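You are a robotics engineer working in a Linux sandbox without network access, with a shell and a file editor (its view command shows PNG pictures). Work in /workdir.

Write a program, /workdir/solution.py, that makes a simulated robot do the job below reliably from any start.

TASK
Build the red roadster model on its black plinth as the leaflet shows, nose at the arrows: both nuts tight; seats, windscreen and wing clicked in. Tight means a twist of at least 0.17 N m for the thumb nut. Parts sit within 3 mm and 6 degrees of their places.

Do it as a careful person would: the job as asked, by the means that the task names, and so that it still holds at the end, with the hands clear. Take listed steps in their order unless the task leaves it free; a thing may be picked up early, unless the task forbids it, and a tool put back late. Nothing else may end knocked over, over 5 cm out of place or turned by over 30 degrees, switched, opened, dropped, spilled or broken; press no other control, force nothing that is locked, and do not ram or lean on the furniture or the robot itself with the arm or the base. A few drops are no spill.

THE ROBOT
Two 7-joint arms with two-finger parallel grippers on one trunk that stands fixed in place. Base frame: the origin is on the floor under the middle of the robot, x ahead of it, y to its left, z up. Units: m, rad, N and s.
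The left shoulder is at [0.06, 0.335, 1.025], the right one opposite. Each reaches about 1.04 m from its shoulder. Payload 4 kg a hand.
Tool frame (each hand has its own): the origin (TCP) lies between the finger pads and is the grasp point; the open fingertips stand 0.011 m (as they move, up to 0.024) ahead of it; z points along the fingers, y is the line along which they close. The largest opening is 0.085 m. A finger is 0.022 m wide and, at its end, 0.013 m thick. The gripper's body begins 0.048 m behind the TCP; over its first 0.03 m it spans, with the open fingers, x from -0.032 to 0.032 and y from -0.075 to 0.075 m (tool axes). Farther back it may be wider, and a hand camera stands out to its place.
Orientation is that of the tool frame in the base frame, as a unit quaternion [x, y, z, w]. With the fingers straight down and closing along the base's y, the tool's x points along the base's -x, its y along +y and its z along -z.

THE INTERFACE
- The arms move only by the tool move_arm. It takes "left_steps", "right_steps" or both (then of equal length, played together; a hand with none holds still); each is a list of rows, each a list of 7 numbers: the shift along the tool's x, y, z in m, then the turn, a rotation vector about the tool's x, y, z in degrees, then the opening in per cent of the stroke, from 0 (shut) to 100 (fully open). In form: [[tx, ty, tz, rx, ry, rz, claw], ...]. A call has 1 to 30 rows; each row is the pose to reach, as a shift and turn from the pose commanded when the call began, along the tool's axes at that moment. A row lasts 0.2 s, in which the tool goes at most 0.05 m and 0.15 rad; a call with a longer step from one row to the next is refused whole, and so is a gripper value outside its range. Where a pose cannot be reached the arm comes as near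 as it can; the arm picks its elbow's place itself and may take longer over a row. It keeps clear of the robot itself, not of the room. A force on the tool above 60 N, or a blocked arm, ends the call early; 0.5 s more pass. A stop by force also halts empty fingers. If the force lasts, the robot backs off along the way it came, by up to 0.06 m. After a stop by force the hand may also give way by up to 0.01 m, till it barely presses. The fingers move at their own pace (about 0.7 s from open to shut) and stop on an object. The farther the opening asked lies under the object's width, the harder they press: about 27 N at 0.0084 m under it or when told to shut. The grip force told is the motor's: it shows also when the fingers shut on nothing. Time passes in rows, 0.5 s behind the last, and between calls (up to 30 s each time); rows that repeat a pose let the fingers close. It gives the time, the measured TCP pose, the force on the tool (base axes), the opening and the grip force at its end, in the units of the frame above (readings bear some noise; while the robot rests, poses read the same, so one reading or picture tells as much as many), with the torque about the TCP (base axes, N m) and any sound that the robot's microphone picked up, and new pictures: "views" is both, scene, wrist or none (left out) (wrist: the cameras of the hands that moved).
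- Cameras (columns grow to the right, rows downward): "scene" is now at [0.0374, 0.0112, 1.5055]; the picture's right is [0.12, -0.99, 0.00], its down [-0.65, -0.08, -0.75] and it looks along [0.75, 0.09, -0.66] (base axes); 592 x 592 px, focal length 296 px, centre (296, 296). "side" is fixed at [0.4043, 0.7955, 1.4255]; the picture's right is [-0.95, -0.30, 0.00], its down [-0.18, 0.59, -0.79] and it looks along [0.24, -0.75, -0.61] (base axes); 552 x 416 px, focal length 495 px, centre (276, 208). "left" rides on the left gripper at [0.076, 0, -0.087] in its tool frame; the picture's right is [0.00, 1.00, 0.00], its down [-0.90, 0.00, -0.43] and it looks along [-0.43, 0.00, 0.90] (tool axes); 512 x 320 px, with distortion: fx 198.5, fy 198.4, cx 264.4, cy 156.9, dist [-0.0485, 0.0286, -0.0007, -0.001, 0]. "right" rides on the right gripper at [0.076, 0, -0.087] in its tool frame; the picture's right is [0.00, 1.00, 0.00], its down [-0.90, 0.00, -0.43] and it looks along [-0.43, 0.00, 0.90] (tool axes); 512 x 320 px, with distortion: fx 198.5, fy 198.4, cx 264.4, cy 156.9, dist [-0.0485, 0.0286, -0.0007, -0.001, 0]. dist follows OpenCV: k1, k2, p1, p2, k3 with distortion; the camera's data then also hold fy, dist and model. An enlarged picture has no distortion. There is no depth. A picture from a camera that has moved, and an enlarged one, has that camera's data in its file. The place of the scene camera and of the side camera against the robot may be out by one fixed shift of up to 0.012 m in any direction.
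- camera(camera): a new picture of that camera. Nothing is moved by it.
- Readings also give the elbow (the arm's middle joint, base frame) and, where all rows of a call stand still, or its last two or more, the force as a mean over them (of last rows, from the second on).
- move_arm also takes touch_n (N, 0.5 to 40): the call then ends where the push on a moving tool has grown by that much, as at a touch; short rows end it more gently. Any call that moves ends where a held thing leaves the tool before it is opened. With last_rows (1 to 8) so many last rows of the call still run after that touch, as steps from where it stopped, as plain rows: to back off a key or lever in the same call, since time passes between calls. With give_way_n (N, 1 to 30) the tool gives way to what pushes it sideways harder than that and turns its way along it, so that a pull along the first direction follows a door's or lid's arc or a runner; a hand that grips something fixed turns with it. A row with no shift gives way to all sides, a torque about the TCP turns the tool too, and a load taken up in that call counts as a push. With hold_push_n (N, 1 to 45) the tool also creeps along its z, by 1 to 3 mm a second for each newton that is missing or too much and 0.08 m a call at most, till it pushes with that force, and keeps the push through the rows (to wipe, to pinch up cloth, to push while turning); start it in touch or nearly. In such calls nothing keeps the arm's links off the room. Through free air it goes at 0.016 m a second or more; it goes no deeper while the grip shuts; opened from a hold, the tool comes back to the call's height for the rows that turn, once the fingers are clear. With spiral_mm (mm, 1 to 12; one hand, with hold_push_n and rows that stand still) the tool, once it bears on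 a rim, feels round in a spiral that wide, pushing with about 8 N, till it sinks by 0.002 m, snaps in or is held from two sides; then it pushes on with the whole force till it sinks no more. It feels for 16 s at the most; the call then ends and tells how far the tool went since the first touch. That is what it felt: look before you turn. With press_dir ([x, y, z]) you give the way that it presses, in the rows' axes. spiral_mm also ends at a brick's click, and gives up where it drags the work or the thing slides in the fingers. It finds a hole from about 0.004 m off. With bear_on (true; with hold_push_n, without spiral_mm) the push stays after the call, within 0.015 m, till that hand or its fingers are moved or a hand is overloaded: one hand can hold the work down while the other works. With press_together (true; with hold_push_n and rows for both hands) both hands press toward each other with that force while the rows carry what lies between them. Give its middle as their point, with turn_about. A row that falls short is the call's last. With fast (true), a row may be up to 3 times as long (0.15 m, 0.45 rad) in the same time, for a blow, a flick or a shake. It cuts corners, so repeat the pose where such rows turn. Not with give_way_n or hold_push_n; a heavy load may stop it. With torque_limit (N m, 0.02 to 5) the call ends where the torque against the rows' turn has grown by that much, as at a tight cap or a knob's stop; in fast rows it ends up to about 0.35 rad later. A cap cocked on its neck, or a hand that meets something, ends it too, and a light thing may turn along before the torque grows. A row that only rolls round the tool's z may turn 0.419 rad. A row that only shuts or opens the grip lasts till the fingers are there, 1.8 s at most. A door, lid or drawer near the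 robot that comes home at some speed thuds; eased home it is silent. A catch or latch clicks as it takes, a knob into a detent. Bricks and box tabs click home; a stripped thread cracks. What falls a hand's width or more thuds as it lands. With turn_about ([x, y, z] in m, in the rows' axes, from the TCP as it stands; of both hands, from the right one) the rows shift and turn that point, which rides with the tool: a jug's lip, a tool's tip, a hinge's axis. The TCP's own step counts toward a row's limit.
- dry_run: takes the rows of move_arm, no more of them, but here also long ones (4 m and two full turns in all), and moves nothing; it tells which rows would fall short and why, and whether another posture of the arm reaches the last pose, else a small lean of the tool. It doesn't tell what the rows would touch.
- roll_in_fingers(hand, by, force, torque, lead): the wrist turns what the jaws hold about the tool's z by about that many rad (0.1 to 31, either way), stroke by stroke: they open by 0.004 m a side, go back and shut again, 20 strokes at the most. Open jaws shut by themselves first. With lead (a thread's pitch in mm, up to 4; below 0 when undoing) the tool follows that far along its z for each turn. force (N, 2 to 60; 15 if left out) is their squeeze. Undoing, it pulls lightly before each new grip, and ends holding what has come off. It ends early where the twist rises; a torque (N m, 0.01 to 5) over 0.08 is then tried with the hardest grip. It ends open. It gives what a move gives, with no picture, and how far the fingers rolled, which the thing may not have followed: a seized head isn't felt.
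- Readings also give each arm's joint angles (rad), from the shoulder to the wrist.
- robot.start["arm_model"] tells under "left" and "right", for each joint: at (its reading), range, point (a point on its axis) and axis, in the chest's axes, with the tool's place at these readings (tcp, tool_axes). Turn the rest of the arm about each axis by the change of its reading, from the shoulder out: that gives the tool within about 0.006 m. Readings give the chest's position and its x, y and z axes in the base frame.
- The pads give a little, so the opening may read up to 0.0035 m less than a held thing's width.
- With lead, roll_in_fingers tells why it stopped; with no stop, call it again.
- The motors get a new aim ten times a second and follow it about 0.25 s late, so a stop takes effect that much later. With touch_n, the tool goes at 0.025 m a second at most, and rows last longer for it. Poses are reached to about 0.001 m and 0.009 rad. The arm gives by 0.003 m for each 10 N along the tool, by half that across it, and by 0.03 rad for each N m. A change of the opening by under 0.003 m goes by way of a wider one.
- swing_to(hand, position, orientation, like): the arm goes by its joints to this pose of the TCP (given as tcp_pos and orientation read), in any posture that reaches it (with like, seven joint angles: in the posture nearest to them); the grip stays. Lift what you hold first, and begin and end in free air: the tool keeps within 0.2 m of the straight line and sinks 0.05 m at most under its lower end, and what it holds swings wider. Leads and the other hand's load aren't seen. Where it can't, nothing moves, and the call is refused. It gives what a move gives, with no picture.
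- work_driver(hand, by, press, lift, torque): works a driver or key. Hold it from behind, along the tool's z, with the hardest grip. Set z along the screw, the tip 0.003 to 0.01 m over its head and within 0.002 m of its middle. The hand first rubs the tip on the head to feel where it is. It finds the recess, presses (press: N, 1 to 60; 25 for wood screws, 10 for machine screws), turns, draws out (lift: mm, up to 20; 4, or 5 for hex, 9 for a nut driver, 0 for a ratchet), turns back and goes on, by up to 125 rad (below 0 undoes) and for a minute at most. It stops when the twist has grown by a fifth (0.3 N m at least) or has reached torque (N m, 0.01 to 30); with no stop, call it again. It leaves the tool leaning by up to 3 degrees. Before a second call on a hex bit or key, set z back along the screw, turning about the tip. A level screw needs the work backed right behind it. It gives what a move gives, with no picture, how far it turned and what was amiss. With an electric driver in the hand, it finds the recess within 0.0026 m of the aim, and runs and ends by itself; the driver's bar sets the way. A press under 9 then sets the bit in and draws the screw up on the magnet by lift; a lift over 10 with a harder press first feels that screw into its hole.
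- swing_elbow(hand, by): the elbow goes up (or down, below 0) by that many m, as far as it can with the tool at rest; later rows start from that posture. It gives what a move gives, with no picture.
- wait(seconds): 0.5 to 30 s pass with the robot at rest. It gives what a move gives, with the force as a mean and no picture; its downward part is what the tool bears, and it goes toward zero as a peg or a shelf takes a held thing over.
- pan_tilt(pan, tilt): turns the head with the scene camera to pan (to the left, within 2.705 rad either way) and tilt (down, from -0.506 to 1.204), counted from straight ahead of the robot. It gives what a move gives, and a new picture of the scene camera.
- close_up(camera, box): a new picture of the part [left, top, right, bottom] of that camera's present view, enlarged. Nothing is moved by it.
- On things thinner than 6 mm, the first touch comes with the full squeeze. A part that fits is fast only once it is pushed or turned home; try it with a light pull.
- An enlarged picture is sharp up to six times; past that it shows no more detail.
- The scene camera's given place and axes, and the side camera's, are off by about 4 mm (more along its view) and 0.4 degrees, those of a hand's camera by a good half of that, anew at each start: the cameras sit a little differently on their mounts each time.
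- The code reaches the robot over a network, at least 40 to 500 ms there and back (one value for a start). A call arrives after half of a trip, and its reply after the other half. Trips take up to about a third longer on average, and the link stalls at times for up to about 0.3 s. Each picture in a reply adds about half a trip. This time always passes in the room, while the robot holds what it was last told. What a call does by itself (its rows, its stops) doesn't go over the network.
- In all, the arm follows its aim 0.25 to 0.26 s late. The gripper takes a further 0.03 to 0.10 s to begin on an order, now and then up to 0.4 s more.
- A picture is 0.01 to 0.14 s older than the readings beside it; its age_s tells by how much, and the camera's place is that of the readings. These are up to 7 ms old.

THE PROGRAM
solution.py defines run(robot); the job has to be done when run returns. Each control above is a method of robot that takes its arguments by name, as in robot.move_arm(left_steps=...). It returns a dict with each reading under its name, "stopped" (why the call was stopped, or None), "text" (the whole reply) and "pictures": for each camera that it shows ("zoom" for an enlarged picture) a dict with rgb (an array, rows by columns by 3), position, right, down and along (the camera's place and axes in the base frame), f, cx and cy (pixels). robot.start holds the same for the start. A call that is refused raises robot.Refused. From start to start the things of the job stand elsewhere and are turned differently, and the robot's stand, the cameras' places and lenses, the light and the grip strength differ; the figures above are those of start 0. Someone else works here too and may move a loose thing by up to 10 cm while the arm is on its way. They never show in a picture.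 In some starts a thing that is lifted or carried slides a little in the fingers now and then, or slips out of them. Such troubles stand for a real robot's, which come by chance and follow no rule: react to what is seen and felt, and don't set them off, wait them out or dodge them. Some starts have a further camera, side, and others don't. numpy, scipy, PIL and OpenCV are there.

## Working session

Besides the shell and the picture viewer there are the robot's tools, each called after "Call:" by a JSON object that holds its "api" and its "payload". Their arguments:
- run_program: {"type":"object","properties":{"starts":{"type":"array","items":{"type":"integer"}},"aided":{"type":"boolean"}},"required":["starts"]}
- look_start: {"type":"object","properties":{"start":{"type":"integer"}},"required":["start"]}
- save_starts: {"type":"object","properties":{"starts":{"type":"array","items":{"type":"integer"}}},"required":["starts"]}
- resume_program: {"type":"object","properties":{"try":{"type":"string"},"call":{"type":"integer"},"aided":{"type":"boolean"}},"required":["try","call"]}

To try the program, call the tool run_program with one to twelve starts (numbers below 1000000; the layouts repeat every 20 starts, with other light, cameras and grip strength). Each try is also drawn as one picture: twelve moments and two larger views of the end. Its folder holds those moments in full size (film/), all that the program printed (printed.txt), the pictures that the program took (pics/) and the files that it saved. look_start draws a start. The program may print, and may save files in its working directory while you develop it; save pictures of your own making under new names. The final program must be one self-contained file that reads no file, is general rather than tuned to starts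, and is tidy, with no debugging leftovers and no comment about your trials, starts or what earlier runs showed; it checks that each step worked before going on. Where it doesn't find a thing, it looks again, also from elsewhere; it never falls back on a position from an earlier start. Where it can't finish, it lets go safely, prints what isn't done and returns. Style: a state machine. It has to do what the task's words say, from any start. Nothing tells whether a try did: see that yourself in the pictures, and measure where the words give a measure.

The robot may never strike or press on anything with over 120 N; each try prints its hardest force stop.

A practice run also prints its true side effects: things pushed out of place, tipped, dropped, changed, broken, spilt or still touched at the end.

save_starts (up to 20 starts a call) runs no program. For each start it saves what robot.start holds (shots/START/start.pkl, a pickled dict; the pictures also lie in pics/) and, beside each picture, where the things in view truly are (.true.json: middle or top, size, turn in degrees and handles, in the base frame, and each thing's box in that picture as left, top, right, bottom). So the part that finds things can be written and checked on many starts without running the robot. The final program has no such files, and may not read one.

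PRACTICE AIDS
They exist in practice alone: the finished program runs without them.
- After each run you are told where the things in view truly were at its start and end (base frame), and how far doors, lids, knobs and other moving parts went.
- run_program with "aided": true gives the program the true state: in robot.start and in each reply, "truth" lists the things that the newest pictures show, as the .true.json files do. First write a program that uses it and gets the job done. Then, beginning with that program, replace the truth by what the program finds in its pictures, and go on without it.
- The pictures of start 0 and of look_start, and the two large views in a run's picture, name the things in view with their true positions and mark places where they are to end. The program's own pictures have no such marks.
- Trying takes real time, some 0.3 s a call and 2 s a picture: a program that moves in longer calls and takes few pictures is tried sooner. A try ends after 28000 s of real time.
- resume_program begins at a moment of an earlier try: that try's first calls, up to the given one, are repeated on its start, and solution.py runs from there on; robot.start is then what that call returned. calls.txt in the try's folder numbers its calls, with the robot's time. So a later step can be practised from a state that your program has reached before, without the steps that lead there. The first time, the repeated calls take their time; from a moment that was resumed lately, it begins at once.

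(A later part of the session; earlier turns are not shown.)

```bash
cd /workdir; cat src/i_job.py
```

```text
# ---------------------------------------------------------------------------------------------
# The job
# ---------------------------------------------------------------------------------------------

NUT_TORQUE = 0.25
MOST_SETBACKS = 8
SEATED_WITHIN = 2.4

State = enum.Enum("State", "SURVEY CHOOSE SEARCH APPROACH PICK BRING PASS_ON INSERT CLICK RELEASE "
                           "CHECK SCREW REFASTEN INSPECT RECOVER GIVE_UP DONE")


class Job:
    """The state machine. Each state is a method that checks its step and names the next state."""

    def __init__(self, robot):
        self.work = Workplace(robot)
        self.plan, self.eyes = Planner(self.work), Surveyor(self.work)
        self.part, self.grasp, self.setbacks = self.work.plinth, None, collections.Counter()
        self.doubts = []

    def run(self):
        state = State.SURVEY
        while state is not State.DONE:
            try:
                state = getattr(self, state.name.lower())()
            except (Setback, ValueError, cv2.error) as setback:
                print(f"{self.part.name}: {setback}")
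                self.setbacks[self.part] += 1
                if self.setbacks[self.part] > MOST_SETBACKS + 3:
                    break
                tired = self.setbacks[self.part] > MOST_SETBACKS
                state = State.GIVE_UP if tired else State.RECOVER
        undone = [part.name for part in self.work.parts if not part.fitted] + self.doubts
        print("Not done: " + ", ".join(undone) if undone else "The roadster is built.")

    def survey(self):
        """Finds the plinth, sets the cameras by it, and finds the parts."""
        for arm in self.work.arms:
            self.work.park(arm)
        self.eyes.find_plinth()
        self.eyes.calibrate_hands()
        for arm in self.work.arms:
            self.work.park(arm)
        self.eyes.calibrate_head()
        return State.CHOOSE

    def choose(self):
        """Takes the next part of the leaflet, and plans how to get it to its seat."""
        undone = [part for part in self.work.parts if not part.fitted]
        if not undone or self.catch_loose():
            return State.INSPECT
        part = self.part = undone[0]
        if not part.known:
            return State.SEARCH
        if self.at_home():
            part.put(part.pose, part.host)
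            return State.CHOOSE
        if part.on_stud:
            return State.SCREW
        self.grasp = self.plan.best_grasp(part)
        if self.grasp is None:
            part.forget()
            raise Setback("there is no room for the fingers")
        return State.APPROACH

    def search(self):
        """Looks for a part that isn't known, place by place."""
        part, eyes = self.part, self.eyes
        if any(eyes.look_for(part, place) for place in eyes.likely_places(part)):
            return State.CHOOSE
        raise Setback("it is nowhere to be seen")

    def approach(self):
        """Brings the open hand near the part, and measures it from there."""
        work, part, grasp, arm = self.work, self.part, self.grasp, self.grasp.arm
        work.park(work.other(arm))
        if arm.cramped:
            work.park(arm)
        stand_off, before, views = work.stand_off(arm, part.pose @ grasp.entry), part.pose, []
        eye = (stand_off @ arm.camera.eye)[:3, 3]
        if part.kind.stand and self.eyes.witness(arm, part, part.pose, eye, overhead_vantages):
            views.append(self.eyes.look(arm.camera, part, 25))
        work.travel(arm, stand_off)
        self.eyes.locate(part, views + [self.eyes.look(arm.camera, part, 25)])
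        if apart(before, part.pose)[1] > 30 or not self.plan.can_pick(part, grasp, 0.9):
            raise Setback("it lies otherwise than planned")
        return State.PICK

    def pick(self):
        """Closes the fingers on the part, and lifts it or takes it from the other hand."""
        work, part, grasp, arm = self.work, self.part, self.grasp, self.grasp.arm
        giver, goal, width = part.base, part.pose @ grasp.entry, grasp.grip.width
        arm.aim = grasp.opening
        arm.move(goal @ shift(z=(inverse(goal) @ arm.order)[2, 3]), rest=4)
        if not arm.move(goal, pace=5, touch_n=6) and apart(arm.pose, goal)[0] > 1.5:
            arm.move(goal, rest=2, touch_n=6)
        if apart(arm.pose, goal)[0] > 3:
            raise Setback("the fingers don't get to it")
        if grasp.shallow:
            arm.move(shift(z=-4) @ arm.order, pace=0.5, touch_n=3)
        arm.set_fingers(0)
        if not max(width - 3, width / 2) < arm.opening < width + 4:
            raise Setback("the fingers don't hold it")
        arm.load, part.tight, work.link.snapped = width, False, False
        part.put(arm.pose @ grasp.hold, arm)
        if giver:
            work.let_go(giver)
        else:
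            self.lift()
        return State.BRING

    def bring(self):
        """Carries the part over its seat, and measures it against the car with both cameras."""
        work, part, arm = self.work, self.part, self.part.base
        if not self.can_seat():
            return State.PASS_ON
        work.park(work.other(arm))
        heights = np.arange(part.depth + 12, 120, 3)
        height = next((height for height in heights if all(
            clearance(part.shape, part.target @ shift(*part.berth, height), *thing) >= 10
            for thing in work.things(part))), heights[-1])
        work.travel(arm, self.over_seat(*part.berth, height + 4))
        self.eyes.witness(work.other(arm), part, part.pose, arm.camera.pose[:3, 3], side_vantages)
        self.measure_in_hand()
        return State.INSERT if self.can_seat() else State.PASS_ON

    def pass_on(self):
        """Holds the part out to the other hand, which can grip it as its seat needs."""
        work, part, giver = self.work, self.part, self.part.base
        taker = work.other(giver)
        work.park(taker)
        relay = self.plan.relay(part, [self.held()])
        if relay is None:
            work.put_down(part)
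            raise Setback("the other hand can't take it over")
        _, grasp, meeting = relay
        work.travel(giver, meeting @ inverse(part.offset))
        self.eyes.witness(taker, part, part.pose, giver.camera.pose[:3, 3], side_vantages)
        views = [self.eyes.look(arm.camera, part, 25) for arm in work.arms]
        work.park(taker)
        work.travel(taker, part.pose @ grasp.entry @ shift(z=-130))
        taker.move(work.stand_off(taker, part.pose @ grasp.entry), rest=2)
        views.append(self.eyes.look(taker.camera, part, 25))
        part.put(self.eyes.measure_held(part, views).pose, giver)
        if not self.plan.can_meet(part, self.held(), grasp, 0.3):
            raise Setback("it is held otherwise than planned")
        self.grasp = grasp
        return State.PICK

    def insert(self):
        """Lowers the part into its seat by touch, and feels round if it lands on a rim."""
        part, arm = self.part, self.part.base
        arm.move(self.over_seat(*part.berth, part.height))
        arm.move(self.over_seat(*part.berth, part.depth + 3),
                 self.over_seat(*part.bias, part.depth + 2.5), pace=4, touch_n=5)
        if not self.sink():
            arm.press(-UP, 12, rows=2, spiral_mm=3)
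            self.sink()
        return State.CLICK if part.clicks else State.RELEASE

    def click(self):
        """Presses harder until the catch is heard to take, or holds against a light pull."""
        part, arm, link = self.part, self.part.base, self.work.link
        for force in (13, 18):
            if not link.snapped:
                arm.press(-UP, force)
        if not link.snapped:
            if not arm.move(shift(z=12) @ arm.order, pace=0.5, touch_n=2.5) or part.height > 1.5:
                raise Setback("it doesn't click in")
            link.catches += 1
        arm.move(arm.pose)
        return State.RELEASE

    def release(self):
        """Makes sure that the part is in its seat, and lets go of it.

        No part can lie below its seat; where the pictures say so, the hand's feel counts instead.
        """
        part, arm, felt = self.part, self.part.base, self.part.pose
        if not part.clicks:
            self.measure_in_hand()
            if part.height < -SEATED_WITHIN:
                part.put(felt, arm)
            if part.off_seat(part.thread) > SEATED_WITHIN:
                raise Setback("it hasn't gone into its seat")
        part.put(part.pose)
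        part.tight = part.clicks
        self.work.let_go(arm)
        return State.CHECK

    def check(self):
        """Looks whether the part has stayed in its seat."""
        part = self.part
        views = [self.eyes.look(arm.camera, part, 20) for arm in self.work.arms]
        fit = self.eyes.measure_seated(part, views, part.pose)
        if fit.worth < LOOKS_RIGHT - 0.05:
            part.forget()
            raise Setback("it isn't seen in its seat")
        self.eyes.measure_car(part, views, fit)
        if part.on_stud and not part.tight:
            return State.SCREW
        if not self.at_home():
            part.tight = False
            raise Setback("it isn't in its seat")
        return State.CHOOSE

    def screw(self):
        """Runs a nut down its stud until the wrist feels the torque."""
        work, part, arm = self.work, self.part, self.grasp.arm
        grip, rolled = part.kind.grips[0], 0.0
        goal = part.target @ shift(z=part.height) @ grip.tool(0, 0, -1.0)
        goal = tool_pose(goal[:3, 3], attitude(goal)[0], attitude(arm.order)[1])
        arm.aim = grip.width + grip.play
        work.travel(arm, goal @ shift(z=-30))
        if arm.move(goal, pace=5, touch_n=6):
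            raise Setback("the fingers don't get round it")
        while not part.tight and rolled < 2 * np.pi * (part.thread + 2.5):
            reply = work.link.call("roll_in_fingers", hand=arm.name, by=25, force=15,
                                   torque=NUT_TORQUE, lead=1.0)
            arm.recount()
            rolled += max(reply["fingers rolled"], 3)
            part.tight = "rose to the torque" in reply["text"]
        part.put(part.target @ shift(z=max(part.height + arm.pose[2, 3] - goal[2, 3], 0)))
        work.let_go(arm)
        if not part.tight:
            raise Setback("it doesn't get tight")
        return State.CHECK

    def refasten(self):
        """Presses with the fingertips on each part that has a catch, until the loose one clicks."""
        work = self.work
        for part in reversed(self.fastened()):
            if self.catch_loose():
                grasp = cheapest(self.plan.fitting_grasps(part))[0]
                arm, goal = grasp.arm, part.pose @ grasp.entry
                work.park(work.other(arm))
                arm.aim = 0.0
                work.travel(arm, goal @ shift(z=-42))
                arm.move(goal, pace=2, touch_n=7)
                work.let_go(arm)
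        if self.catch_loose():
            work.link.catches = len(self.fastened())
            self.doubts.append("a catch that was heard to come loose")
        return State.CHOOSE

    def inspect(self):
        """Looks whether all is still on the car; if it is all fast too, takes the hands away."""
        gone = self.eyes.look_round_car()
        for part in reversed(gone):
            part.forget()
        if gone:
            self.part = gone[0]
            raise Setback("it is no longer on the car")
        if self.catch_loose():
            return State.REFASTEN
        for arm in self.work.arms:
            self.work.park(arm)
        return State.DONE

    def recover(self):
        """Gets the hands clear, and goes on from what is still held or known."""
        work, part = self.work, self.part
        if part is work.plinth:
            return State.SURVEY
        for arm in work.arms:
            if arm.aim < FULLY_OPEN and not (part.base is arm and arm.holding):
                if part.base in (arm, None):
                    part.forget()
                work.let_go(arm)
        if part.base in work.arms and part.clicks and work.link.snapped:
            return State.RELEASE
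        if part.base in work.arms:
            self.lift()
            if self.setbacks[part] % 4:
                return State.BRING
            work.put_down(part)
        return State.CHOOSE

    def give_up(self):
        """Sets down what is held, and takes the hands away."""
        if self.part.base in self.work.arms and self.part.base.holding:
            self.lift()
            self.work.put_down(self.part)
        for arm in self.work.arms:
            if arm.aim < FULLY_OPEN:
                self.work.let_go(arm)
            self.work.park(arm)
        return State.DONE

    def held(self):
        """The grasp as it is now."""
        arm = self.part.base
        return Grasp(arm, replace(self.grasp.grip, width=arm.opening), self.part.offset)

    def can_seat(self):
        return self.plan.can_seat(self.part, self.held(), margin=-1.5)

    def over_seat(self, x, y, z):
        """The tool's pose that takes the held part to some place over its seat."""
        return self.part.target @ shift(x, y, z) @ inverse(self.part.offset)

    def measure_in_hand(self):
        part = self.part
        views = [self.eyes.look(arm.camera, part, 20, part.target) for arm in self.work.arms]
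        self.eyes.measure_car(part, views, self.eyes.measure_held(part, views))

    def lift(self):
        """Draws the held part gently off whatever it rests on."""
        part, arm = self.part, self.part.base
        way = part.pose[:3, 2] if part.pose[2, 2] > 0.98 else UP
        seated = np.linalg.norm((part.pose - part.target)[:2, 3]) < 8
        rise = max(25, seated * (part.depth + 5 - part.height))
        if arm.move(shift(*rise * way) @ arm.order, pace=4, touch_n=20):
            raise Setback("it is caught on something")

    def sink(self):
        """Lowers the held part as long as it gives way, and tells whether it has got home."""
        part, arm, link, before = self.part, self.part.base, self.work.link, np.inf
        pace = 1 if part.depth < 20 else 1.5
        while part.thread + 0.7 < part.height < before - 0.5:
            before = part.height
            arm.move(self.over_seat(*part.bias, -2.5), pace=pace, touch_n=5)
        if part.height > part.depth + 2:
            raise Setback("it lands on something above its seat")
        if not part.thread and not link.snapped:
            arm.press(-UP, 8)
        return link.snapped or part.height < part.thread + SEATED_WITHIN

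    def fastened(self):
        return [part for part in self.work.parts if part.clicks and part.fitted]

    def catch_loose(self):
        return self.work.link.catches < len(self.fastened())

    def at_home(self):
        """Whether the part in hand or in mind is in its seat, and fast there if it should be."""
        part = self.part
        if part.clicks:
            return part.tight and part.off_seat() < 2 * SEATED_WITHIN
        return part.off_seat() < SEATED_WITHIN and (part.tight or not part.thread)


def run(robot):
    Job(robot).run()
```

Call:
{"api": "run_program", "payload": {"starts": [154,155,156,157,158,159,160,161,162,163,164,165]}}

```text
start 154: the program ran to its end; ended at 1486 s after 600 calls; force stops 0; side effects: none; picture: runs/023_start154/film.png
truly, at the start (base frame, m): model floor pan middle [0.743, 0.04, 0.764], turned -90.0 degrees; model wheel set middle [0.606, 0.394, 0.77], turned -90.0 degrees; model wheel set middle [0.766, 0.394, 0.77], turned -90.0 degrees; model centre console middle [0.629, -0.21, 0.761], turned -90.0 degrees; model dashboard middle [0.733, -0.176, 0.769], turned -90.0 degrees; model bonnet middle [0.563, 0.29, 0.763], turned -90.0 degrees; model rear deck middle [0.656, 0.29, 0.763], turned -90.0 degrees; left model flank middle [0.836, 0.208, 0.773], turned -90.0 degrees; right model flank middle [0.838, -0.128, 0.773], turned -90.0 degrees; model roll hoop middle [0.746, 0.29, 0.768], turned -90.0 degrees; model seat middle [0.559, -0.185, 0.774], turned -90.0 degrees; model seat middle [0.559, -0.253, 0.774], turned -90.0 degrees; thumb nut middle [0.556, -0.32, 0.753], turned -90.0 degrees; thumb nut middle [0.618, -0.32, 0.753], turned -90.0 degrees; model windscreen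 middle [0.733, -0.246, 0.766], turned -90.0 degrees; model rear wing middle [0.733, -0.315, 0.765], turned -90.0 degrees
truly, at the end (base frame, m): model floor pan middle [0.598, 0.041, 0.782], turned -90.0 degrees; model wheel set middle [0.599, -0.048, 0.782], turned -90.0 degrees; model wheel set middle [0.597, 0.133, 0.782], turned -90.0 degrees; model centre console middle [0.598, 0.033, 0.783], turned -90.0 degrees; model dashboard middle [0.598, 0.064, 0.791], turned -89.0 degrees; model bonnet middle [0.597, 0.131, 0.806], turned -90.0 degrees; model rear deck middle [0.598, -0.052, 0.806], turned -90.0 degrees; left model flank middle [0.551, 0.04, 0.795], turned -90.0 degrees; right model flank middle [0.645, 0.041, 0.795], turned -89.0 degrees; model roll hoop middle [0.599, -0.006, 0.821], turned -89.0 degrees; model seat middle [0.622, 0.021, 0.797], turned -90.0 degrees; model seat middle [0.574, 0.021, 0.797], turned -90.0 degrees; thumb nut middle [0.597, 0.107, 0.826], turned -76.0 degrees; thumb nut middle [0.598, -0.027, 0.826], turned -80.0 degrees; model windscreen middle [0.598, 0.061, 0.822], turned -90.0 degrees; model rear wing middle [0.599, -0.086, 0.822], turned -90.0 degrees
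The roadster is built.

start 155: the program ran to its end; ended at 1617 s after 602 calls; force stops 0; side effects: none; picture: runs/023_start155/film.png
truly, at the start (base frame, m): model floor pan middle [0.743, 0.04, 0.764], turned -90.0 degrees; model wheel set middle [0.606, 0.394, 0.77], turned -90.0 degrees; model wheel set middle [0.766, 0.394, 0.77], turned -90.0 degrees; model centre console middle [0.629, -0.21, 0.761], turned -90.0 degrees; model dashboard middle [0.733, -0.176, 0.769], turned -90.0 degrees; model bonnet middle [0.563, 0.29, 0.763], turned -90.0 degrees; model rear deck middle [0.656, 0.29, 0.763], turned -90.0 degrees; left model flank middle [0.836, 0.208, 0.773], turned -90.0 degrees; right model flank middle [0.838, -0.128, 0.773], turned -90.0 degrees; model roll hoop middle [0.746, 0.29, 0.768], turned -90.0 degrees; model seat middle [0.559, -0.185, 0.774], turned -90.0 degrees; model seat middle [0.559, -0.253, 0.774], turned -90.0 degrees; thumb nut middle [0.556, -0.32, 0.753], turned -90.0 degrees; thumb nut middle [0.618, -0.32, 0.753], turned -90.0 degrees; model windscreen middle [0.733, -0.246, 0.766], turned -90.0 degrees; model rear wing middle [0.733, -0.315, 0.765], turned -90.0 degrees
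truly, at the end (base frame, m): model floor pan middle [0.597, 0.041, 0.782], turned -90.0 degrees; model wheel set middle [0.597, 0.133, 0.782], turned -90.0 degrees; model wheel set middle [0.597, -0.047, 0.782], turned -90.0 degrees; model centre console middle [0.597, 0.033, 0.783], turned -90.0 degrees; model dashboard middle [0.597, 0.064, 0.791], turned -90.0 degrees; model bonnet middle [0.597, 0.131, 0.806], turned -90.0 degrees; model rear deck middle [0.596, -0.052, 0.806], turned -90.0 degrees; left model flank middle [0.55, 0.04, 0.795], turned -90.0 degrees; right model flank middle [0.644, 0.041, 0.795], turned -90.0 degrees; model roll hoop middle [0.597, -0.006, 0.821], turned -90.0 degrees; model seat middle [0.573, 0.021, 0.797], turned -90.0 degrees; model seat middle [0.621, 0.021, 0.797], turned -90.0 degrees; thumb nut middle [0.597, 0.107, 0.826], turned -76.0 degrees; thumb nut middle [0.597, -0.027, 0.826], turned -79.0 degrees; model windscreen middle [0.597, 0.06, 0.822], turned -90.0 degrees; model rear wing middle [0.596, -0.086, 0.822], turned -90.0 degrees
The roadster is built.

start 156: the program ran to its end; ended at 1479 s after 604 calls; force stops 0; side effects: none; picture: runs/023_start156/film.png
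truly, at the start (base frame, m): model floor pan middle [0.743, 0.04, 0.764], turned -90.0 degrees; model wheel set middle [0.606, 0.394, 0.77], turned -90.0 degrees; model wheel set middle [0.766, 0.394, 0.77], turned -90.0 degrees; model centre console middle [0.629, -0.21, 0.761], turned -90.0 degrees; model dashboard middle [0.733, -0.176, 0.769], turned -90.0 degrees; model bonnet middle [0.563, 0.29, 0.763], turned -90.0 degrees; model rear deck middle [0.656, 0.29, 0.763], turned -90.0 degrees; left model flank middle [0.836, 0.208, 0.773], turned -90.0 degrees; right model flank middle [0.838, -0.128, 0.773], turned -90.0 degrees; model roll hoop middle [0.746, 0.29, 0.768], turned -90.0 degrees; model seat middle [0.559, -0.185, 0.774], turned -90.0 degrees; model seat middle [0.559, -0.253, 0.774], turned -90.0 degrees; thumb nut middle [0.556, -0.32, 0.753], turned -90.0 degrees; thumb nut middle [0.618, -0.32, 0.753], turned -90.0 degrees; model windscreen middle [0.733, -0.246, 0.766], turned -90.0 degrees; model rear wing middle [0.733, -0.315, 0.765], turned -90.0 degrees
truly, at the end (base frame, m): model floor pan middle [0.597, 0.04, 0.782], turned -89.0 degrees; model wheel set middle [0.597, 0.132, 0.782], turned -89.0 degrees; model wheel set middle [0.598, -0.048, 0.782], turned -89.0 degrees; model centre console middle [0.597, 0.032, 0.783], turned -89.0 degrees; model dashboard middle [0.597, 0.063, 0.791], turned -89.0 degrees; model bonnet middle [0.596, 0.13, 0.806], turned -90.0 degrees; model rear deck middle [0.598, -0.053, 0.806], turned -89.0 degrees; left model flank middle [0.55, 0.04, 0.795], turned -90.0 degrees; right model flank middle [0.644, 0.04, 0.795], turned -89.0 degrees; model roll hoop middle [0.598, -0.007, 0.821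], turned -89.0 degrees; model seat middle [0.621, 0.021, 0.797], turned -89.0 degrees; model seat middle [0.573, 0.02, 0.797], turned -89.0 degrees; thumb nut middle [0.597, -0.028, 0.826], turned -75.0 degrees; thumb nut middle [0.597, 0.106, 0.826], turned -75.0 degrees; model windscreen middle [0.597, 0.06, 0.822], turned -89.0 degrees; model rear wing middle [0.598, -0.087, 0.822], turned -89.0 degrees
The roadster is built.

start 157: the program ran to its end; ended at 1545 s after 622 calls; force stops 0; side effects: none; picture: runs/023_start157/film.png
truly, at the start (base frame, m): model floor pan middle [0.743, 0.04, 0.764], turned -90.0 degrees; model wheel set middle [0.606, 0.394, 0.77], turned -90.0 degrees; model wheel set middle [0.766, 0.394, 0.77], turned -90.0 degrees; model centre console middle [0.629, -0.21, 0.761], turned -90.0 degrees; model dashboard middle [0.733, -0.176, 0.769], turned -90.0 degrees; model bonnet middle [0.563, 0.29, 0.763], turned -90.0 degrees; model rear deck middle [0.656, 0.29, 0.763], turned -90.0 degrees; left model flank middle [0.836, 0.208, 0.773], turned -90.0 degrees; right model flank middle [0.838, -0.128, 0.773], turned -90.0 degrees; model roll hoop middle [0.746, 0.29, 0.768], turned -90.0 degrees; model seat middle [0.559, -0.185, 0.774], turned -90.0 degrees; model seat middle [0.559, -0.253, 0.774], turned -90.0 degrees; thumb nut middle [0.556, -0.32, 0.753], turned -90.0 degrees; thumb nut middle [0.618, -0.32, 0.753], turned -90.0 degrees; model windscreen middle [0.733, -0.246, 0.766], turned -90.0 degrees; model rear wing middle [0.733, -0.315, 0.765], turned -90.0 degrees
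truly, at the end (base frame, m): model floor pan middle [0.597, 0.04, 0.782], turned -90.0 degrees; model wheel set middle [0.596, -0.049, 0.782], turned -90.0 degrees; model wheel set middle [0.598, 0.131, 0.782], turned -91.0 degrees; model centre console middle [0.597, 0.032, 0.783], turned -90.0 degrees; model dashboard middle [0.598, 0.063, 0.791], turned -90.0 degrees; model bonnet middle [0.598, 0.13, 0.806], turned -91.0 degrees; model rear deck middle [0.596, -0.054, 0.806], turned -91.0 degrees; left model flank middle [0.55, 0.04, 0.795], turned -90.0 degrees; right model flank middle [0.644, 0.04, 0.795], turned -91.0 degrees; model roll hoop middle [0.597, -0.008, 0.821], turned -91.0 degrees; model seat middle [0.621, 0.02, 0.797], turned -90.0 degrees; model seat middle [0.573, 0.02, 0.797], turned -90.0 degrees; thumb nut middle [0.597, -0.027, 0.826], turned -78.0 degrees; thumb nut middle [0.597, 0.107, 0.826], turned -71.0 degrees; model windscreen middle [0.598, 0.06, 0.822], turned -90.0 degrees; model rear wing middle [0.596, -0.088, 0.822], turned -91.0 degrees
front nut: the fingers don't hold it
The roadster is built.

start 158: the program ran to its end; ended at 1683 s after 595 calls; force stops 0; side effects: none; picture: runs/023_start158/film.png
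truly, at the start (base frame, m): model floor pan middle [0.743, 0.04, 0.764], turned -90.0 degrees; model wheel set middle [0.606, 0.394, 0.77], turned -90.0 degrees; model wheel set middle [0.766, 0.394, 0.77], turned -90.0 degrees; model centre console middle [0.629, -0.21, 0.761], turned -90.0 degrees; model dashboard middle [0.733, -0.176, 0.769], turned -90.0 degrees; model bonnet middle [0.563, 0.29, 0.763], turned -90.0 degrees; model rear deck middle [0.656, 0.29, 0.763], turned -90.0 degrees; left model flank middle [0.836, 0.208, 0.773], turned -90.0 degrees; right model flank middle [0.838, -0.128, 0.773], turned -90.0 degrees; model roll hoop middle [0.746, 0.29, 0.768], turned -90.0 degrees; model seat middle [0.559, -0.185, 0.774], turned -90.0 degrees; model seat middle [0.559, -0.253, 0.774], turned -90.0 degrees; thumb nut middle [0.556, -0.32, 0.753], turned -90.0 degrees; thumb nut middle [0.618, -0.32, 0.753], turned -90.0 degrees; model windscreen middle [0.733, -0.246, 0.766], turned -90.0 degrees; model rear wing middle [0.733, -0.315, 0.765], turned -90.0 degrees
truly, at the end (base frame, m): model floor pan middle [0.598, 0.041, 0.782], turned -90.0 degrees; model wheel set middle [0.599, -0.047, 0.782], turned -90.0 degrees; model wheel set middle [0.599, 0.133, 0.782], turned -90.0 degrees; model centre console middle [0.598, 0.034, 0.783], turned -90.0 degrees; model dashboard middle [0.598, 0.064, 0.791], turned -90.0 degrees; model bonnet middle [0.598, 0.131, 0.806], turned -90.0 degrees; model rear deck middle [0.598, -0.052, 0.806], turned -90.0 degrees; left model flank middle [0.551, 0.041, 0.795], turned -90.0 degrees; right model flank middle [0.645, 0.041, 0.795], turned -90.0 degrees; model roll hoop middle [0.598, -0.007,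 0.821], turned -89.0 degrees; model seat middle [0.622, 0.022, 0.797], turned -90.0 degrees; model seat middle [0.574, 0.022, 0.797], turned -90.0 degrees; thumb nut middle [0.598, -0.026, 0.826], turned -94.0 degrees; thumb nut middle [0.598, 0.108, 0.826], turned -75.0 degrees; model windscreen middle [0.598, 0.061, 0.822], turned -90.0 degrees; model rear wing middle [0.598, -0.086, 0.822], turned -90.0 degrees
The roadster is built.

start 159: the program ran to its end; ended at 1712 s after 647 calls; force stops 0; side effects: none; picture: runs/023_start159/film.png
truly, at the start (base frame, m): model floor pan middle [0.743, 0.04, 0.764], turned -90.0 degrees; model wheel set middle [0.606, 0.394, 0.77], turned -90.0 degrees; model wheel set middle [0.766, 0.394, 0.77], turned -90.0 degrees; model centre console middle [0.629, -0.21, 0.761], turned -90.0 degrees; model dashboard middle [0.733, -0.176, 0.769], turned -90.0 degrees; model bonnet middle [0.563, 0.29, 0.763], turned -90.0 degrees; model rear deck middle [0.656, 0.29, 0.763], turned -90.0 degrees; left model flank middle [0.836, 0.208, 0.773], turned -90.0 degrees; right model flank middle [0.838, -0.128, 0.773], turned -90.0 degrees; model roll hoop middle [0.746, 0.29, 0.768], turned -90.0 degrees; model seat middle [0.559, -0.185, 0.774], turned -90.0 degrees; model seat middle [0.559, -0.253, 0.774], turned -90.0 degrees; thumb nut middle [0.556, -0.32, 0.753], turned -90.0 degrees; thumb nut middle [0.618, -0.32, 0.753], turned -90.0 degrees; model windscreen middle [0.733, -0.246, 0.766], turned -90.0 degrees; model rear wing middle [0.733, -0.315, 0.765], turned -90.0 degrees
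truly, at the end (base frame, m): model floor pan middle [0.597, 0.041, 0.782], turned -90.0 degrees; model wheel set middle [0.596, 0.133, 0.782], turned -90.0 degrees; model wheel set middle [0.596, -0.047, 0.782], turned -90.0 degrees; model centre console middle [0.597, 0.034, 0.783], turned -90.0 degrees; model dashboard middle [0.597, 0.065, 0.791], turned -90.0 degrees; model bonnet middle [0.596, 0.131, 0.806], turned -90.0 degrees; model rear deck middle [0.597, -0.052, 0.806], turned -90.0 degrees; left model flank middle [0.549, 0.041, 0.795], turned -90.0 degrees; right model flank middle [0.644, 0.041, 0.795], turned -90.0 degrees; model roll hoop middle [0.597, -0.006, 0.821], turned -89.0 degrees; model seat middle [0.621, 0.022, 0.797], turned -90.0 degrees; model seat middle [0.573, 0.022, 0.797], turned -90.0 degrees; thumb nut middle [0.597, -0.026, 0.826], turned -78.0 degrees; thumb nut middle [0.597, 0.108, 0.826], turned -76.0 degrees; model windscreen middle [0.597, 0.061, 0.822], turned -90.0 degrees; model rear wing middle [0.597, -0.086, 0.822], turned -90.0 degrees
floor pan: it has left the fingers
The roadster is built.

start 160: the program ran to its end; ended at 1729 s after 754 calls; force stops 0; side effects: none; picture: runs/023_start160/film.png
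truly, at the start (base frame, m): model floor pan middle [0.743, 0.04, 0.764], turned -90.0 degrees; model wheel set middle [0.606, 0.394, 0.77], turned -90.0 degrees; model wheel set middle [0.766, 0.394, 0.77], turned -90.0 degrees; model centre console middle [0.629, -0.21, 0.761], turned -90.0 degrees; model dashboard middle [0.733, -0.176, 0.769], turned -90.0 degrees; model bonnet middle [0.563, 0.29, 0.763], turned -90.0 degrees; model rear deck middle [0.656, 0.29, 0.763], turned -90.0 degrees; left model flank middle [0.836, 0.208, 0.773], turned -90.0 degrees; right model flank middle [0.838, -0.128, 0.773], turned -90.0 degrees; model roll hoop middle [0.746, 0.29, 0.768], turned -90.0 degrees; model seat middle [0.559, -0.185, 0.774], turned -90.0 degrees; model seat middle [0.559, -0.253, 0.774], turned -90.0 degrees; thumb nut middle [0.556, -0.32, 0.753], turned -90.0 degrees; thumb nut middle [0.618, -0.32, 0.753], turned -90.0 degrees; model windscreen middle [0.733, -0.246, 0.766], turned -90.0 degrees; model rear wing middle [0.733, -0.315, 0.765], turned -90.0 degrees
truly, at the end (base frame, m): model floor pan middle [0.597, 0.04, 0.782], turned -90.0 degrees; model wheel set middle [0.598, -0.048, 0.782], turned -90.0 degrees; model wheel set middle [0.598, 0.131, 0.782], turned -90.0 degrees; model centre console middle [0.598, 0.032, 0.783], turned -90.0 degrees; model dashboard middle [0.597, 0.063, 0.791], turned -90.0 degrees; model bonnet middle [0.598, 0.129, 0.806], turned -90.0 degrees; model rear deck middle [0.597, -0.053, 0.806], turned -90.0 degrees; left model flank middle [0.551, 0.039, 0.795], turned -90.0 degrees; right model flank middle [0.645, 0.039, 0.795], turned -90.0 degrees; model roll hoop middle [0.596, -0.008, 0.821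], turned -89.0 degrees; model seat middle [0.621, 0.02, 0.797], turned -90.0 degrees; model seat middle [0.573, 0.02, 0.797], turned -91.0 degrees; thumb nut middle [0.597, -0.028, 0.826], turned -78.0 degrees; thumb nut middle [0.597, 0.106, 0.826], turned -77.0 degrees; model windscreen middle [0.597, 0.06, 0.822], turned -90.0 degrees; model rear wing middle [0.597, -0.087, 0.822], turned -90.0 degrees
dashboard: it has left the fingers
left seat: it isn't where it was
left flank: it hasn't gone into its seat
left flank: the other hand can't take it over
The roadster is built.

start 161: the program ran to its end; ended at 1462 s after 621 calls; force stops 0; side effects: none; picture: runs/023_start161/film.png
truly, at the start (base frame, m): model floor pan middle [0.743, 0.04, 0.764], turned -90.0 degrees; model wheel set middle [0.606, 0.394, 0.77], turned -90.0 degrees; model wheel set middle [0.766, 0.394, 0.77], turned -90.0 degrees; model centre console middle [0.629, -0.21, 0.761], turned -90.0 degrees; model dashboard middle [0.733, -0.176, 0.769], turned -90.0 degrees; model bonnet middle [0.563, 0.29, 0.763], turned -90.0 degrees; model rear deck middle [0.656, 0.29, 0.763], turned -90.0 degrees; left model flank middle [0.836, 0.208, 0.773], turned -90.0 degrees; right model flank middle [0.838, -0.128, 0.773], turned -90.0 degrees; model roll hoop middle [0.746, 0.29, 0.768], turned -90.0 degrees; model seat middle [0.559, -0.185, 0.774], turned -90.0 degrees; model seat middle [0.559, -0.253, 0.774], turned -90.0 degrees; thumb nut middle [0.556, -0.32, 0.753], turned -90.0 degrees; thumb nut middle [0.618, -0.32, 0.753], turned -90.0 degrees; model windscreen middle [0.733, -0.246, 0.766], turned -90.0 degrees; model rear wing middle [0.733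, -0.315, 0.765], turned -90.0 degrees
truly, at the end (base frame, m): model floor pan middle [0.597, 0.041, 0.782], turned -90.0 degrees; model wheel set middle [0.596, 0.133, 0.782], turned -90.0 degrees; model wheel set middle [0.597, -0.047, 0.782], turned -90.0 degrees; model centre console middle [0.597, 0.033, 0.783], turned -90.0 degrees; model dashboard middle [0.597, 0.064, 0.791], turned -90.0 degrees; model bonnet middle [0.597, 0.131, 0.806], turned -90.0 degrees; model rear deck middle [0.597, -0.052, 0.806], turned -90.0 degrees; left model flank middle [0.55, 0.041, 0.795], turned -90.0 degrees; right model flank middle [0.644, 0.04, 0.795], turned -90.0 degrees; model roll hoop middle [0.597, -0.007, 0.821], turned -90.0 degrees; model seat middle [0.621, 0.021, 0.797], turned -90.0 degrees; model seat middle [0.573, 0.021, 0.797], turned -90.0 degrees; thumb nut middle [0.597, -0.027, 0.826], turned -73.0 degrees; thumb nut middle [0.597, 0.107, 0.826], turned -75.0 degrees; model windscreen middle [0.597, 0.06, 0.822], turned -90.0 degrees; model rear wing middle [0.597, -0.086, 0.822], turned -90.0 degrees
rear wheel set: it isn't where it was
The roadster is built.

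start 162: the program ran to its end; ended at 1533 s after 651 calls; force stops 0; side effects: none; picture: runs/023_start162/film.png
truly, at the start (base frame, m): model floor pan middle [0.743, 0.04, 0.764], turned -90.0 degrees; model wheel set middle [0.606, 0.394, 0.77], turned -90.0 degrees; model wheel set middle [0.766, 0.394, 0.77], turned -90.0 degrees; model centre console middle [0.629, -0.21, 0.761], turned -90.0 degrees; model dashboard middle [0.733, -0.176, 0.769], turned -90.0 degrees; model bonnet middle [0.563, 0.29, 0.763], turned -90.0 degrees; model rear deck middle [0.656, 0.29, 0.763], turned -90.0 degrees; left model flank middle [0.836, 0.208, 0.773], turned -90.0 degrees; right model flank middle [0.838, -0.128, 0.773], turned -90.0 degrees; model roll hoop middle [0.746, 0.29, 0.768], turned -90.0 degrees; model seat middle [0.559, -0.185, 0.774], turned -90.0 degrees; model seat middle [0.559, -0.253, 0.774], turned -90.0 degrees; thumb nut middle [0.556, -0.32, 0.753], turned -90.0 degrees; thumb nut middle [0.618, -0.32, 0.753], turned -90.0 degrees; model windscreen middle [0.733, -0.246, 0.766], turned -90.0 degrees; model rear wing middle [0.733, -0.315, 0.765], turned -90.0 degrees
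truly, at the end (base frame, m): model floor pan middle [0.597, 0.04, 0.782], turned -90.0 degrees; model wheel set middle [0.598, 0.132, 0.782], turned -90.0 degrees; model wheel set middle [0.597, -0.048, 0.782], turned -90.0 degrees; model centre console middle [0.598, 0.031, 0.783], turned -90.0 degrees; model dashboard middle [0.597, 0.063, 0.791], turned -90.0 degrees; model bonnet middle [0.597, 0.129, 0.806], turned -90.0 degrees; model rear deck middle [0.598, -0.054, 0.806], turned -90.0 degrees; left model flank middle [0.551, 0.04, 0.795], turned -90.0 degrees; right model flank middle [0.644, 0.039, 0.795], turned -90.0 degrees; model roll hoop middle [0.597, -0.008, 0.821], turned -90.0 degrees; model seat middle [0.621, 0.02, 0.797], turned -90.0 degrees; model seat middle [0.573, 0.02, 0.797], turned -90.0 degrees; thumb nut middle [0.597, -0.027, 0.826], turned -74.0 degrees; thumb nut middle [0.597, 0.107, 0.826], turned -75.0 degrees; model windscreen middle [0.597, 0.06, 0.822], turned -90.0 degrees; model rear wing middle [0.598, -0.088, 0.822], turned -90.0 degrees
right seat: the fingers don't hold it
The roadster is built.

start 163: the program ran to its end; ended at 1513 s after 609 calls; force stops 0; side effects: none; picture: runs/023_start163/film.png
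truly, at the start (base frame, m): model floor pan middle [0.743, 0.04, 0.764], turned -90.0 degrees; model wheel set middle [0.606, 0.394, 0.77], turned -90.0 degrees; model wheel set middle [0.766, 0.394, 0.77], turned -90.0 degrees; model centre console middle [0.629, -0.21, 0.761], turned -90.0 degrees; model dashboard middle [0.733, -0.176, 0.769], turned -90.0 degrees; model bonnet middle [0.563, 0.29, 0.763], turned -90.0 degrees; model rear deck middle [0.656, 0.29, 0.763], turned -90.0 degrees; left model flank middle [0.836, 0.208, 0.773], turned -90.0 degrees; right model flank middle [0.838, -0.128, 0.773], turned -90.0 degrees; model roll hoop middle [0.746, 0.29, 0.768], turned -90.0 degrees; model seat middle [0.559, -0.185, 0.774], turned -90.0 degrees; model seat middle [0.559, -0.253, 0.774], turned -90.0 degrees; thumb nut middle [0.556, -0.32, 0.753], turned -90.0 degrees; thumb nut middle [0.618, -0.32, 0.753], turned -90.0 degrees; model windscreen middle [0.733, -0.246, 0.766], turned -90.0 degrees; model rear wing middle [0.733, -0.315, 0.765], turned -90.0 degrees
truly, at the end (base frame, m): model floor pan middle [0.597, 0.04, 0.782], turned -90.0 degrees; model wheel set middle [0.596, 0.132, 0.782], turned -90.0 degrees; model wheel set middle [0.597, -0.048, 0.782], turned -90.0 degrees; model centre console middle [0.597, 0.032, 0.783], turned -90.0 degrees; model dashboard middle [0.598, 0.063, 0.791], turned -90.0 degrees; model bonnet middle [0.597, 0.13, 0.806], turned -90.0 degrees; model rear deck middle [0.598, -0.053, 0.806], turned -90.0 degrees; left model flank middle [0.551, 0.039, 0.795], turned -90.0 degrees; right model flank middle [0.644, 0.04, 0.795], turned -90.0 degrees; model roll hoop middle [0.597, -0.007, 0.821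], turned -90.0 degrees; model seat middle [0.621, 0.021, 0.797], turned -90.0 degrees; model seat middle [0.573, 0.02, 0.797], turned -89.0 degrees; thumb nut middle [0.598, -0.027, 0.826], turned -72.0 degrees; thumb nut middle [0.597, 0.107, 0.826], turned -72.0 degrees; model windscreen middle [0.598, 0.06, 0.822], turned -90.0 degrees; model rear wing middle [0.598, -0.087, 0.822], turned -90.0 degrees
The roadster is built.

start 164: the program ran to its end; ended at 1615 s after 629 calls; force stops 0; side effects: none; picture: runs/023_start164/film.png
truly, at the start (base frame, m): model floor pan middle [0.743, 0.04, 0.764], turned -90.0 degrees; model wheel set middle [0.606, 0.394, 0.77], turned -90.0 degrees; model wheel set middle [0.766, 0.394, 0.77], turned -90.0 degrees; model centre console middle [0.629, -0.21, 0.761], turned -90.0 degrees; model dashboard middle [0.733, -0.176, 0.769], turned -90.0 degrees; model bonnet middle [0.563, 0.29, 0.763], turned -90.0 degrees; model rear deck middle [0.656, 0.29, 0.763], turned -90.0 degrees; left model flank middle [0.836, 0.208, 0.773], turned -90.0 degrees; right model flank middle [0.838, -0.128, 0.773], turned -90.0 degrees; model roll hoop middle [0.746, 0.29, 0.768], turned -90.0 degrees; model seat middle [0.559, -0.185, 0.774], turned -90.0 degrees; model seat middle [0.559, -0.253, 0.774], turned -90.0 degrees; thumb nut middle [0.556, -0.32, 0.753], turned -90.0 degrees; thumb nut middle [0.618, -0.32, 0.753], turned -90.0 degrees; model windscreen middle [0.733, -0.246, 0.766], turned -90.0 degrees; model rear wing middle [0.733, -0.315, 0.765], turned -90.0 degrees
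truly, at the end (base frame, m): model floor pan middle [0.598, 0.04, 0.782], turned -90.0 degrees; model wheel set middle [0.599, 0.132, 0.782], turned -90.0 degrees; model wheel set middle [0.599, -0.048, 0.782], turned -90.0 degrees; model centre console middle [0.598, 0.032, 0.783], turned -89.0 degrees; model dashboard middle [0.598, 0.063, 0.791], turned -89.0 degrees; model bonnet middle [0.598, 0.13, 0.806], turned -90.0 degrees; model rear deck middle [0.598, -0.053, 0.806], turned -90.0 degrees; left model flank middle [0.551, 0.04, 0.795], turned -90.0 degrees; right model flank middle [0.644, 0.04, 0.795], turned -90.0 degrees; model roll hoop middle [0.598, -0.007, 0.821], turned -90.0 degrees; model seat middle [0.622, 0.02, 0.797], turned -90.0 degrees; model seat middle [0.574, 0.02, 0.797], turned -90.0 degrees; thumb nut middle [0.597, -0.027, 0.826], turned -74.0 degrees; thumb nut middle [0.597, 0.107, 0.826], turned -74.0 degrees; model windscreen middle [0.598, 0.06, 0.822], turned -88.0 degrees; model rear wing middle [0.598, -0.087, 0.822], turned -90.0 degrees
right flank: it isn't where it was
The roadster is built.

start 165: the program ran to its end; ended at 1778 s after 752 calls; force stops 0; side effects: none; picture: runs/023_start165/film.png
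truly, at the start (base frame, m): model floor pan middle [0.743, 0.04, 0.764], turned -90.0 degrees; model wheel set middle [0.606, 0.394, 0.77], turned -90.0 degrees; model wheel set middle [0.766, 0.394, 0.77], turned -90.0 degrees; model centre console middle [0.629, -0.21, 0.761], turned -90.0 degrees; model dashboard middle [0.733, -0.176, 0.769], turned -90.0 degrees; model bonnet middle [0.563, 0.29, 0.763], turned -90.0 degrees; model rear deck middle [0.656, 0.29, 0.763], turned -90.0 degrees; left model flank middle [0.836, 0.208, 0.773], turned -90.0 degrees; right model flank middle [0.838, -0.128, 0.773], turned -90.0 degrees; model roll hoop middle [0.746, 0.29, 0.768], turned -90.0 degrees; model seat middle [0.559, -0.185, 0.774], turned -90.0 degrees; model seat middle [0.559, -0.253, 0.774], turned -90.0 degrees; thumb nut middle [0.556, -0.32, 0.753], turned -90.0 degrees; thumb nut middle [0.618, -0.32, 0.753], turned -90.0 degrees; model windscreen middle [0.733, -0.246, 0.766], turned -90.0 degrees; model rear wing middle [0.733, -0.315, 0.765], turned -90.0 degrees
truly, at the end (base frame, m): model floor pan middle [0.598, 0.04, 0.782], turned -90.0 degrees; model wheel set middle [0.598, 0.132, 0.782], turned -90.0 degrees; model wheel set middle [0.598, -0.048, 0.782], turned -90.0 degrees; model centre console middle [0.598, 0.032, 0.783], turned -90.0 degrees; model dashboard middle [0.598, 0.063, 0.791], turned -90.0 degrees; model bonnet middle [0.598, 0.129, 0.806], turned -90.0 degrees; model rear deck middle [0.598, -0.053, 0.806], turned -90.0 degrees; left model flank middle [0.551, 0.04, 0.795], turned -90.0 degrees; right model flank middle [0.645, 0.04, 0.795], turned -90.0 degrees; model roll hoop middle [0.597, -0.007, 0.821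], turned -89.0 degrees; model seat middle [0.574, 0.02, 0.797], turned -90.0 degrees; model seat middle [0.622, 0.02, 0.797], turned -90.0 degrees; thumb nut middle [0.597, -0.027, 0.826], turned -91.0 degrees; thumb nut middle [0.597, 0.107, 0.826], turned -92.0 degrees; model windscreen middle [0.598, 0.06, 0.822], turned -90.0 degrees; model rear wing middle [0.598, -0.087, 0.822], turned -90.0 degrees
floor pan: it isn't where it was
right flank: it has left the fingers
right flank: it has left the fingers
The roadster is built.
```

```bash
cd /workdir; kill $(cat /tmp/mon.pid) 2>/dev/null; pgrep -af mon.sh; sort -k2 -n /tmp/mon.txt | head -2; tail -1 /tmp/mon.txt; md5sum solution.py runs/023_start165/solution.py; grep -nE "open\(|pickle|imwrite|truth|\bstart [0-9]|TODO|debug" solution.py | head; grep -c "print(" solution.py; ls runs/023_start165/film
```

```text
nohup: failed to run command 'setsid': No such file or directory
nohup: failed to run command 'setsid': No such file or directory
fa160c265ea5aaf6477d9aad784e6862  solution.py
fa160c265ea5aaf6477d9aad784e6862  runs/023_start165/solution.py
2
00_0s.png
01_32s.png
02_72s.png
03_148s.png
04_253s.png
05_370s.png
06_521s.png
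07_727s.png
08_1084s.png
09_1290s.png
10_1532s.png
11_1778s.png
```

View /workdir/runs/023_start165/film.png

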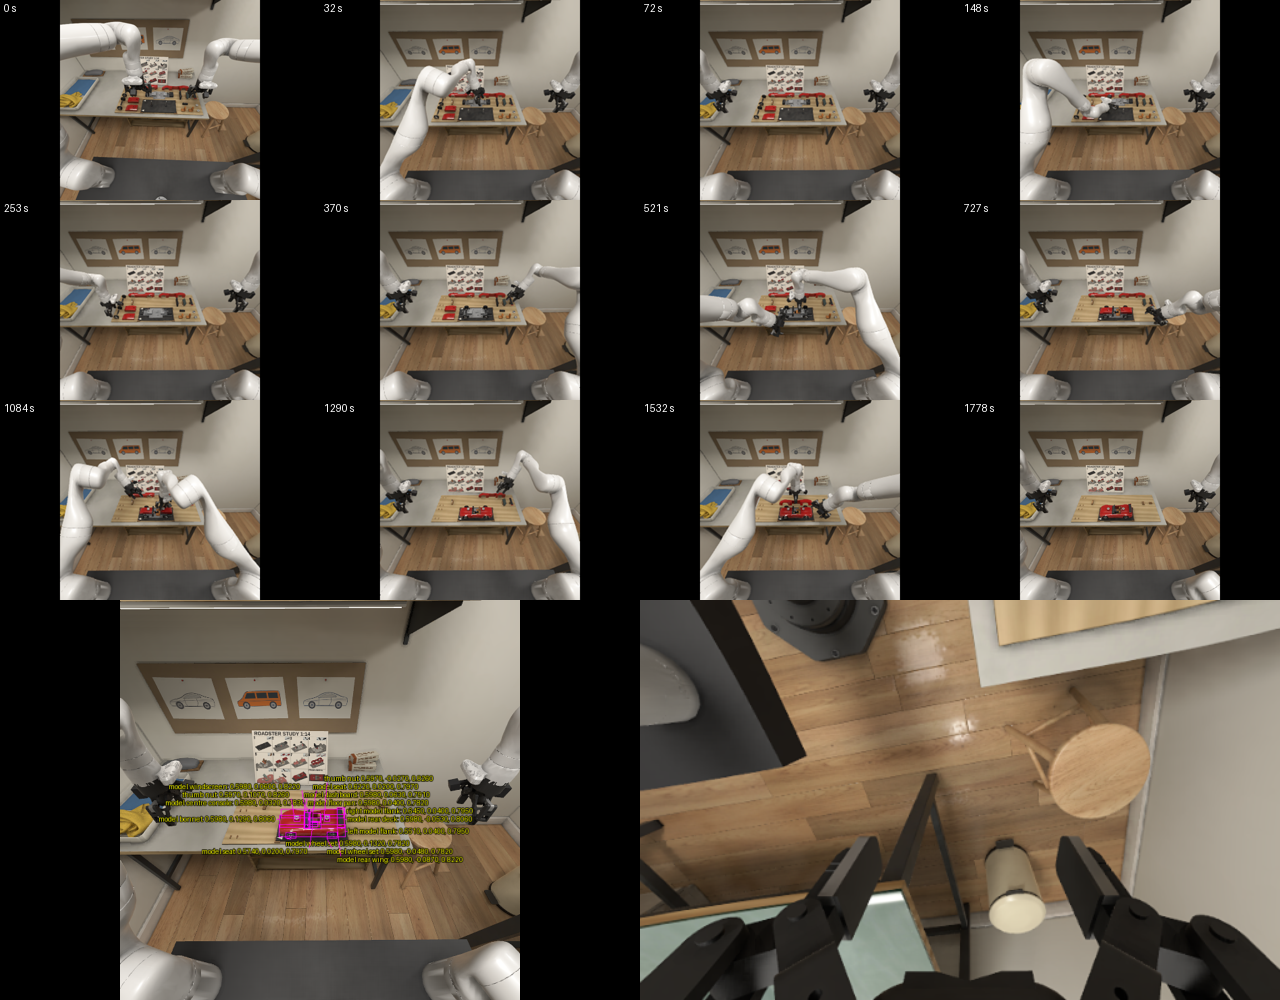

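View /tmp/ends023.png

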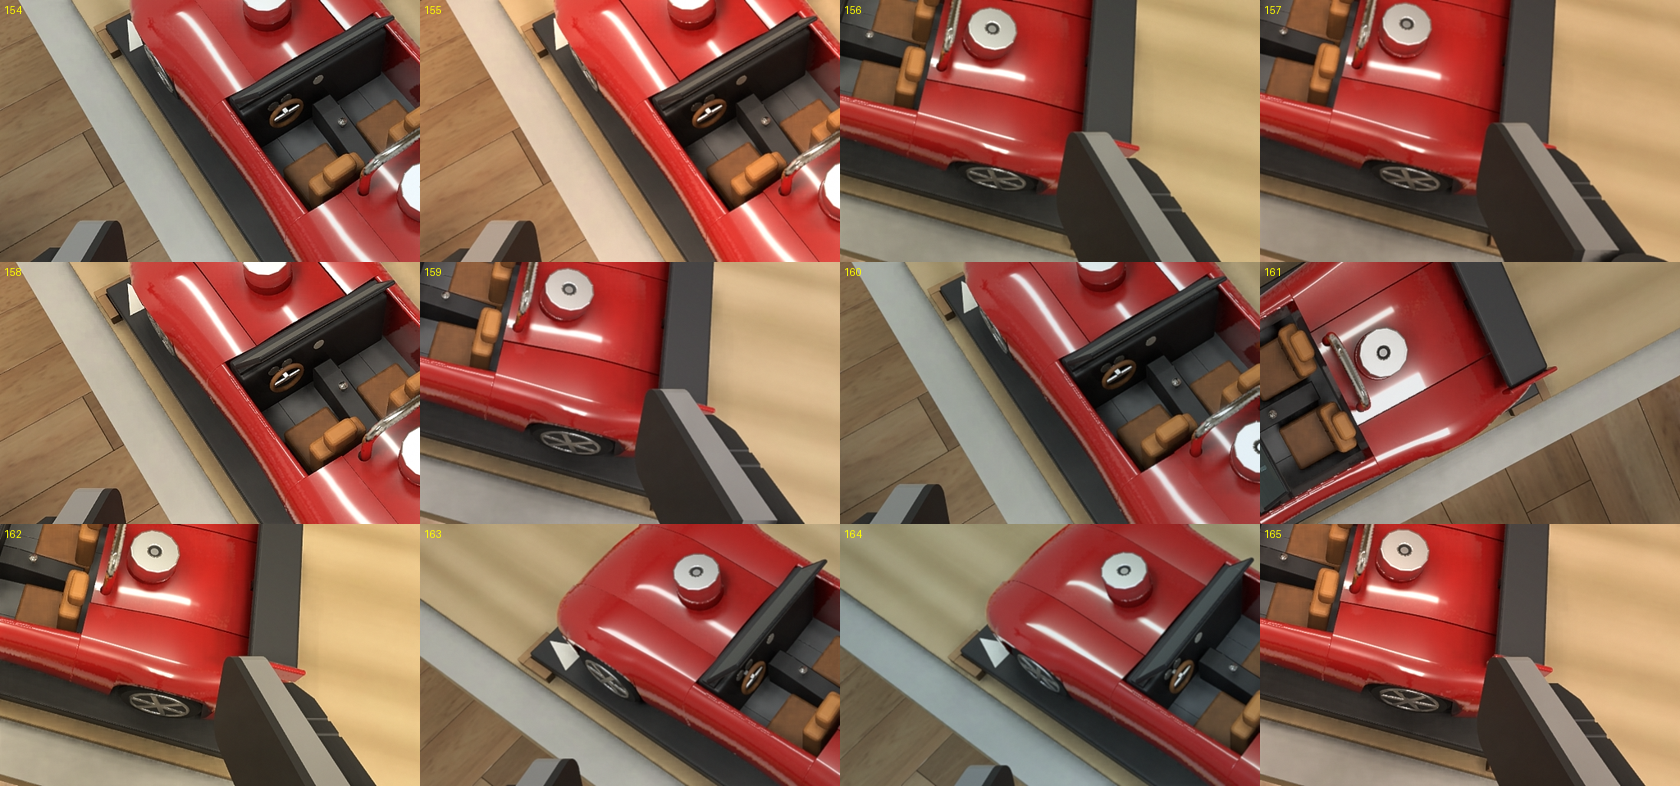

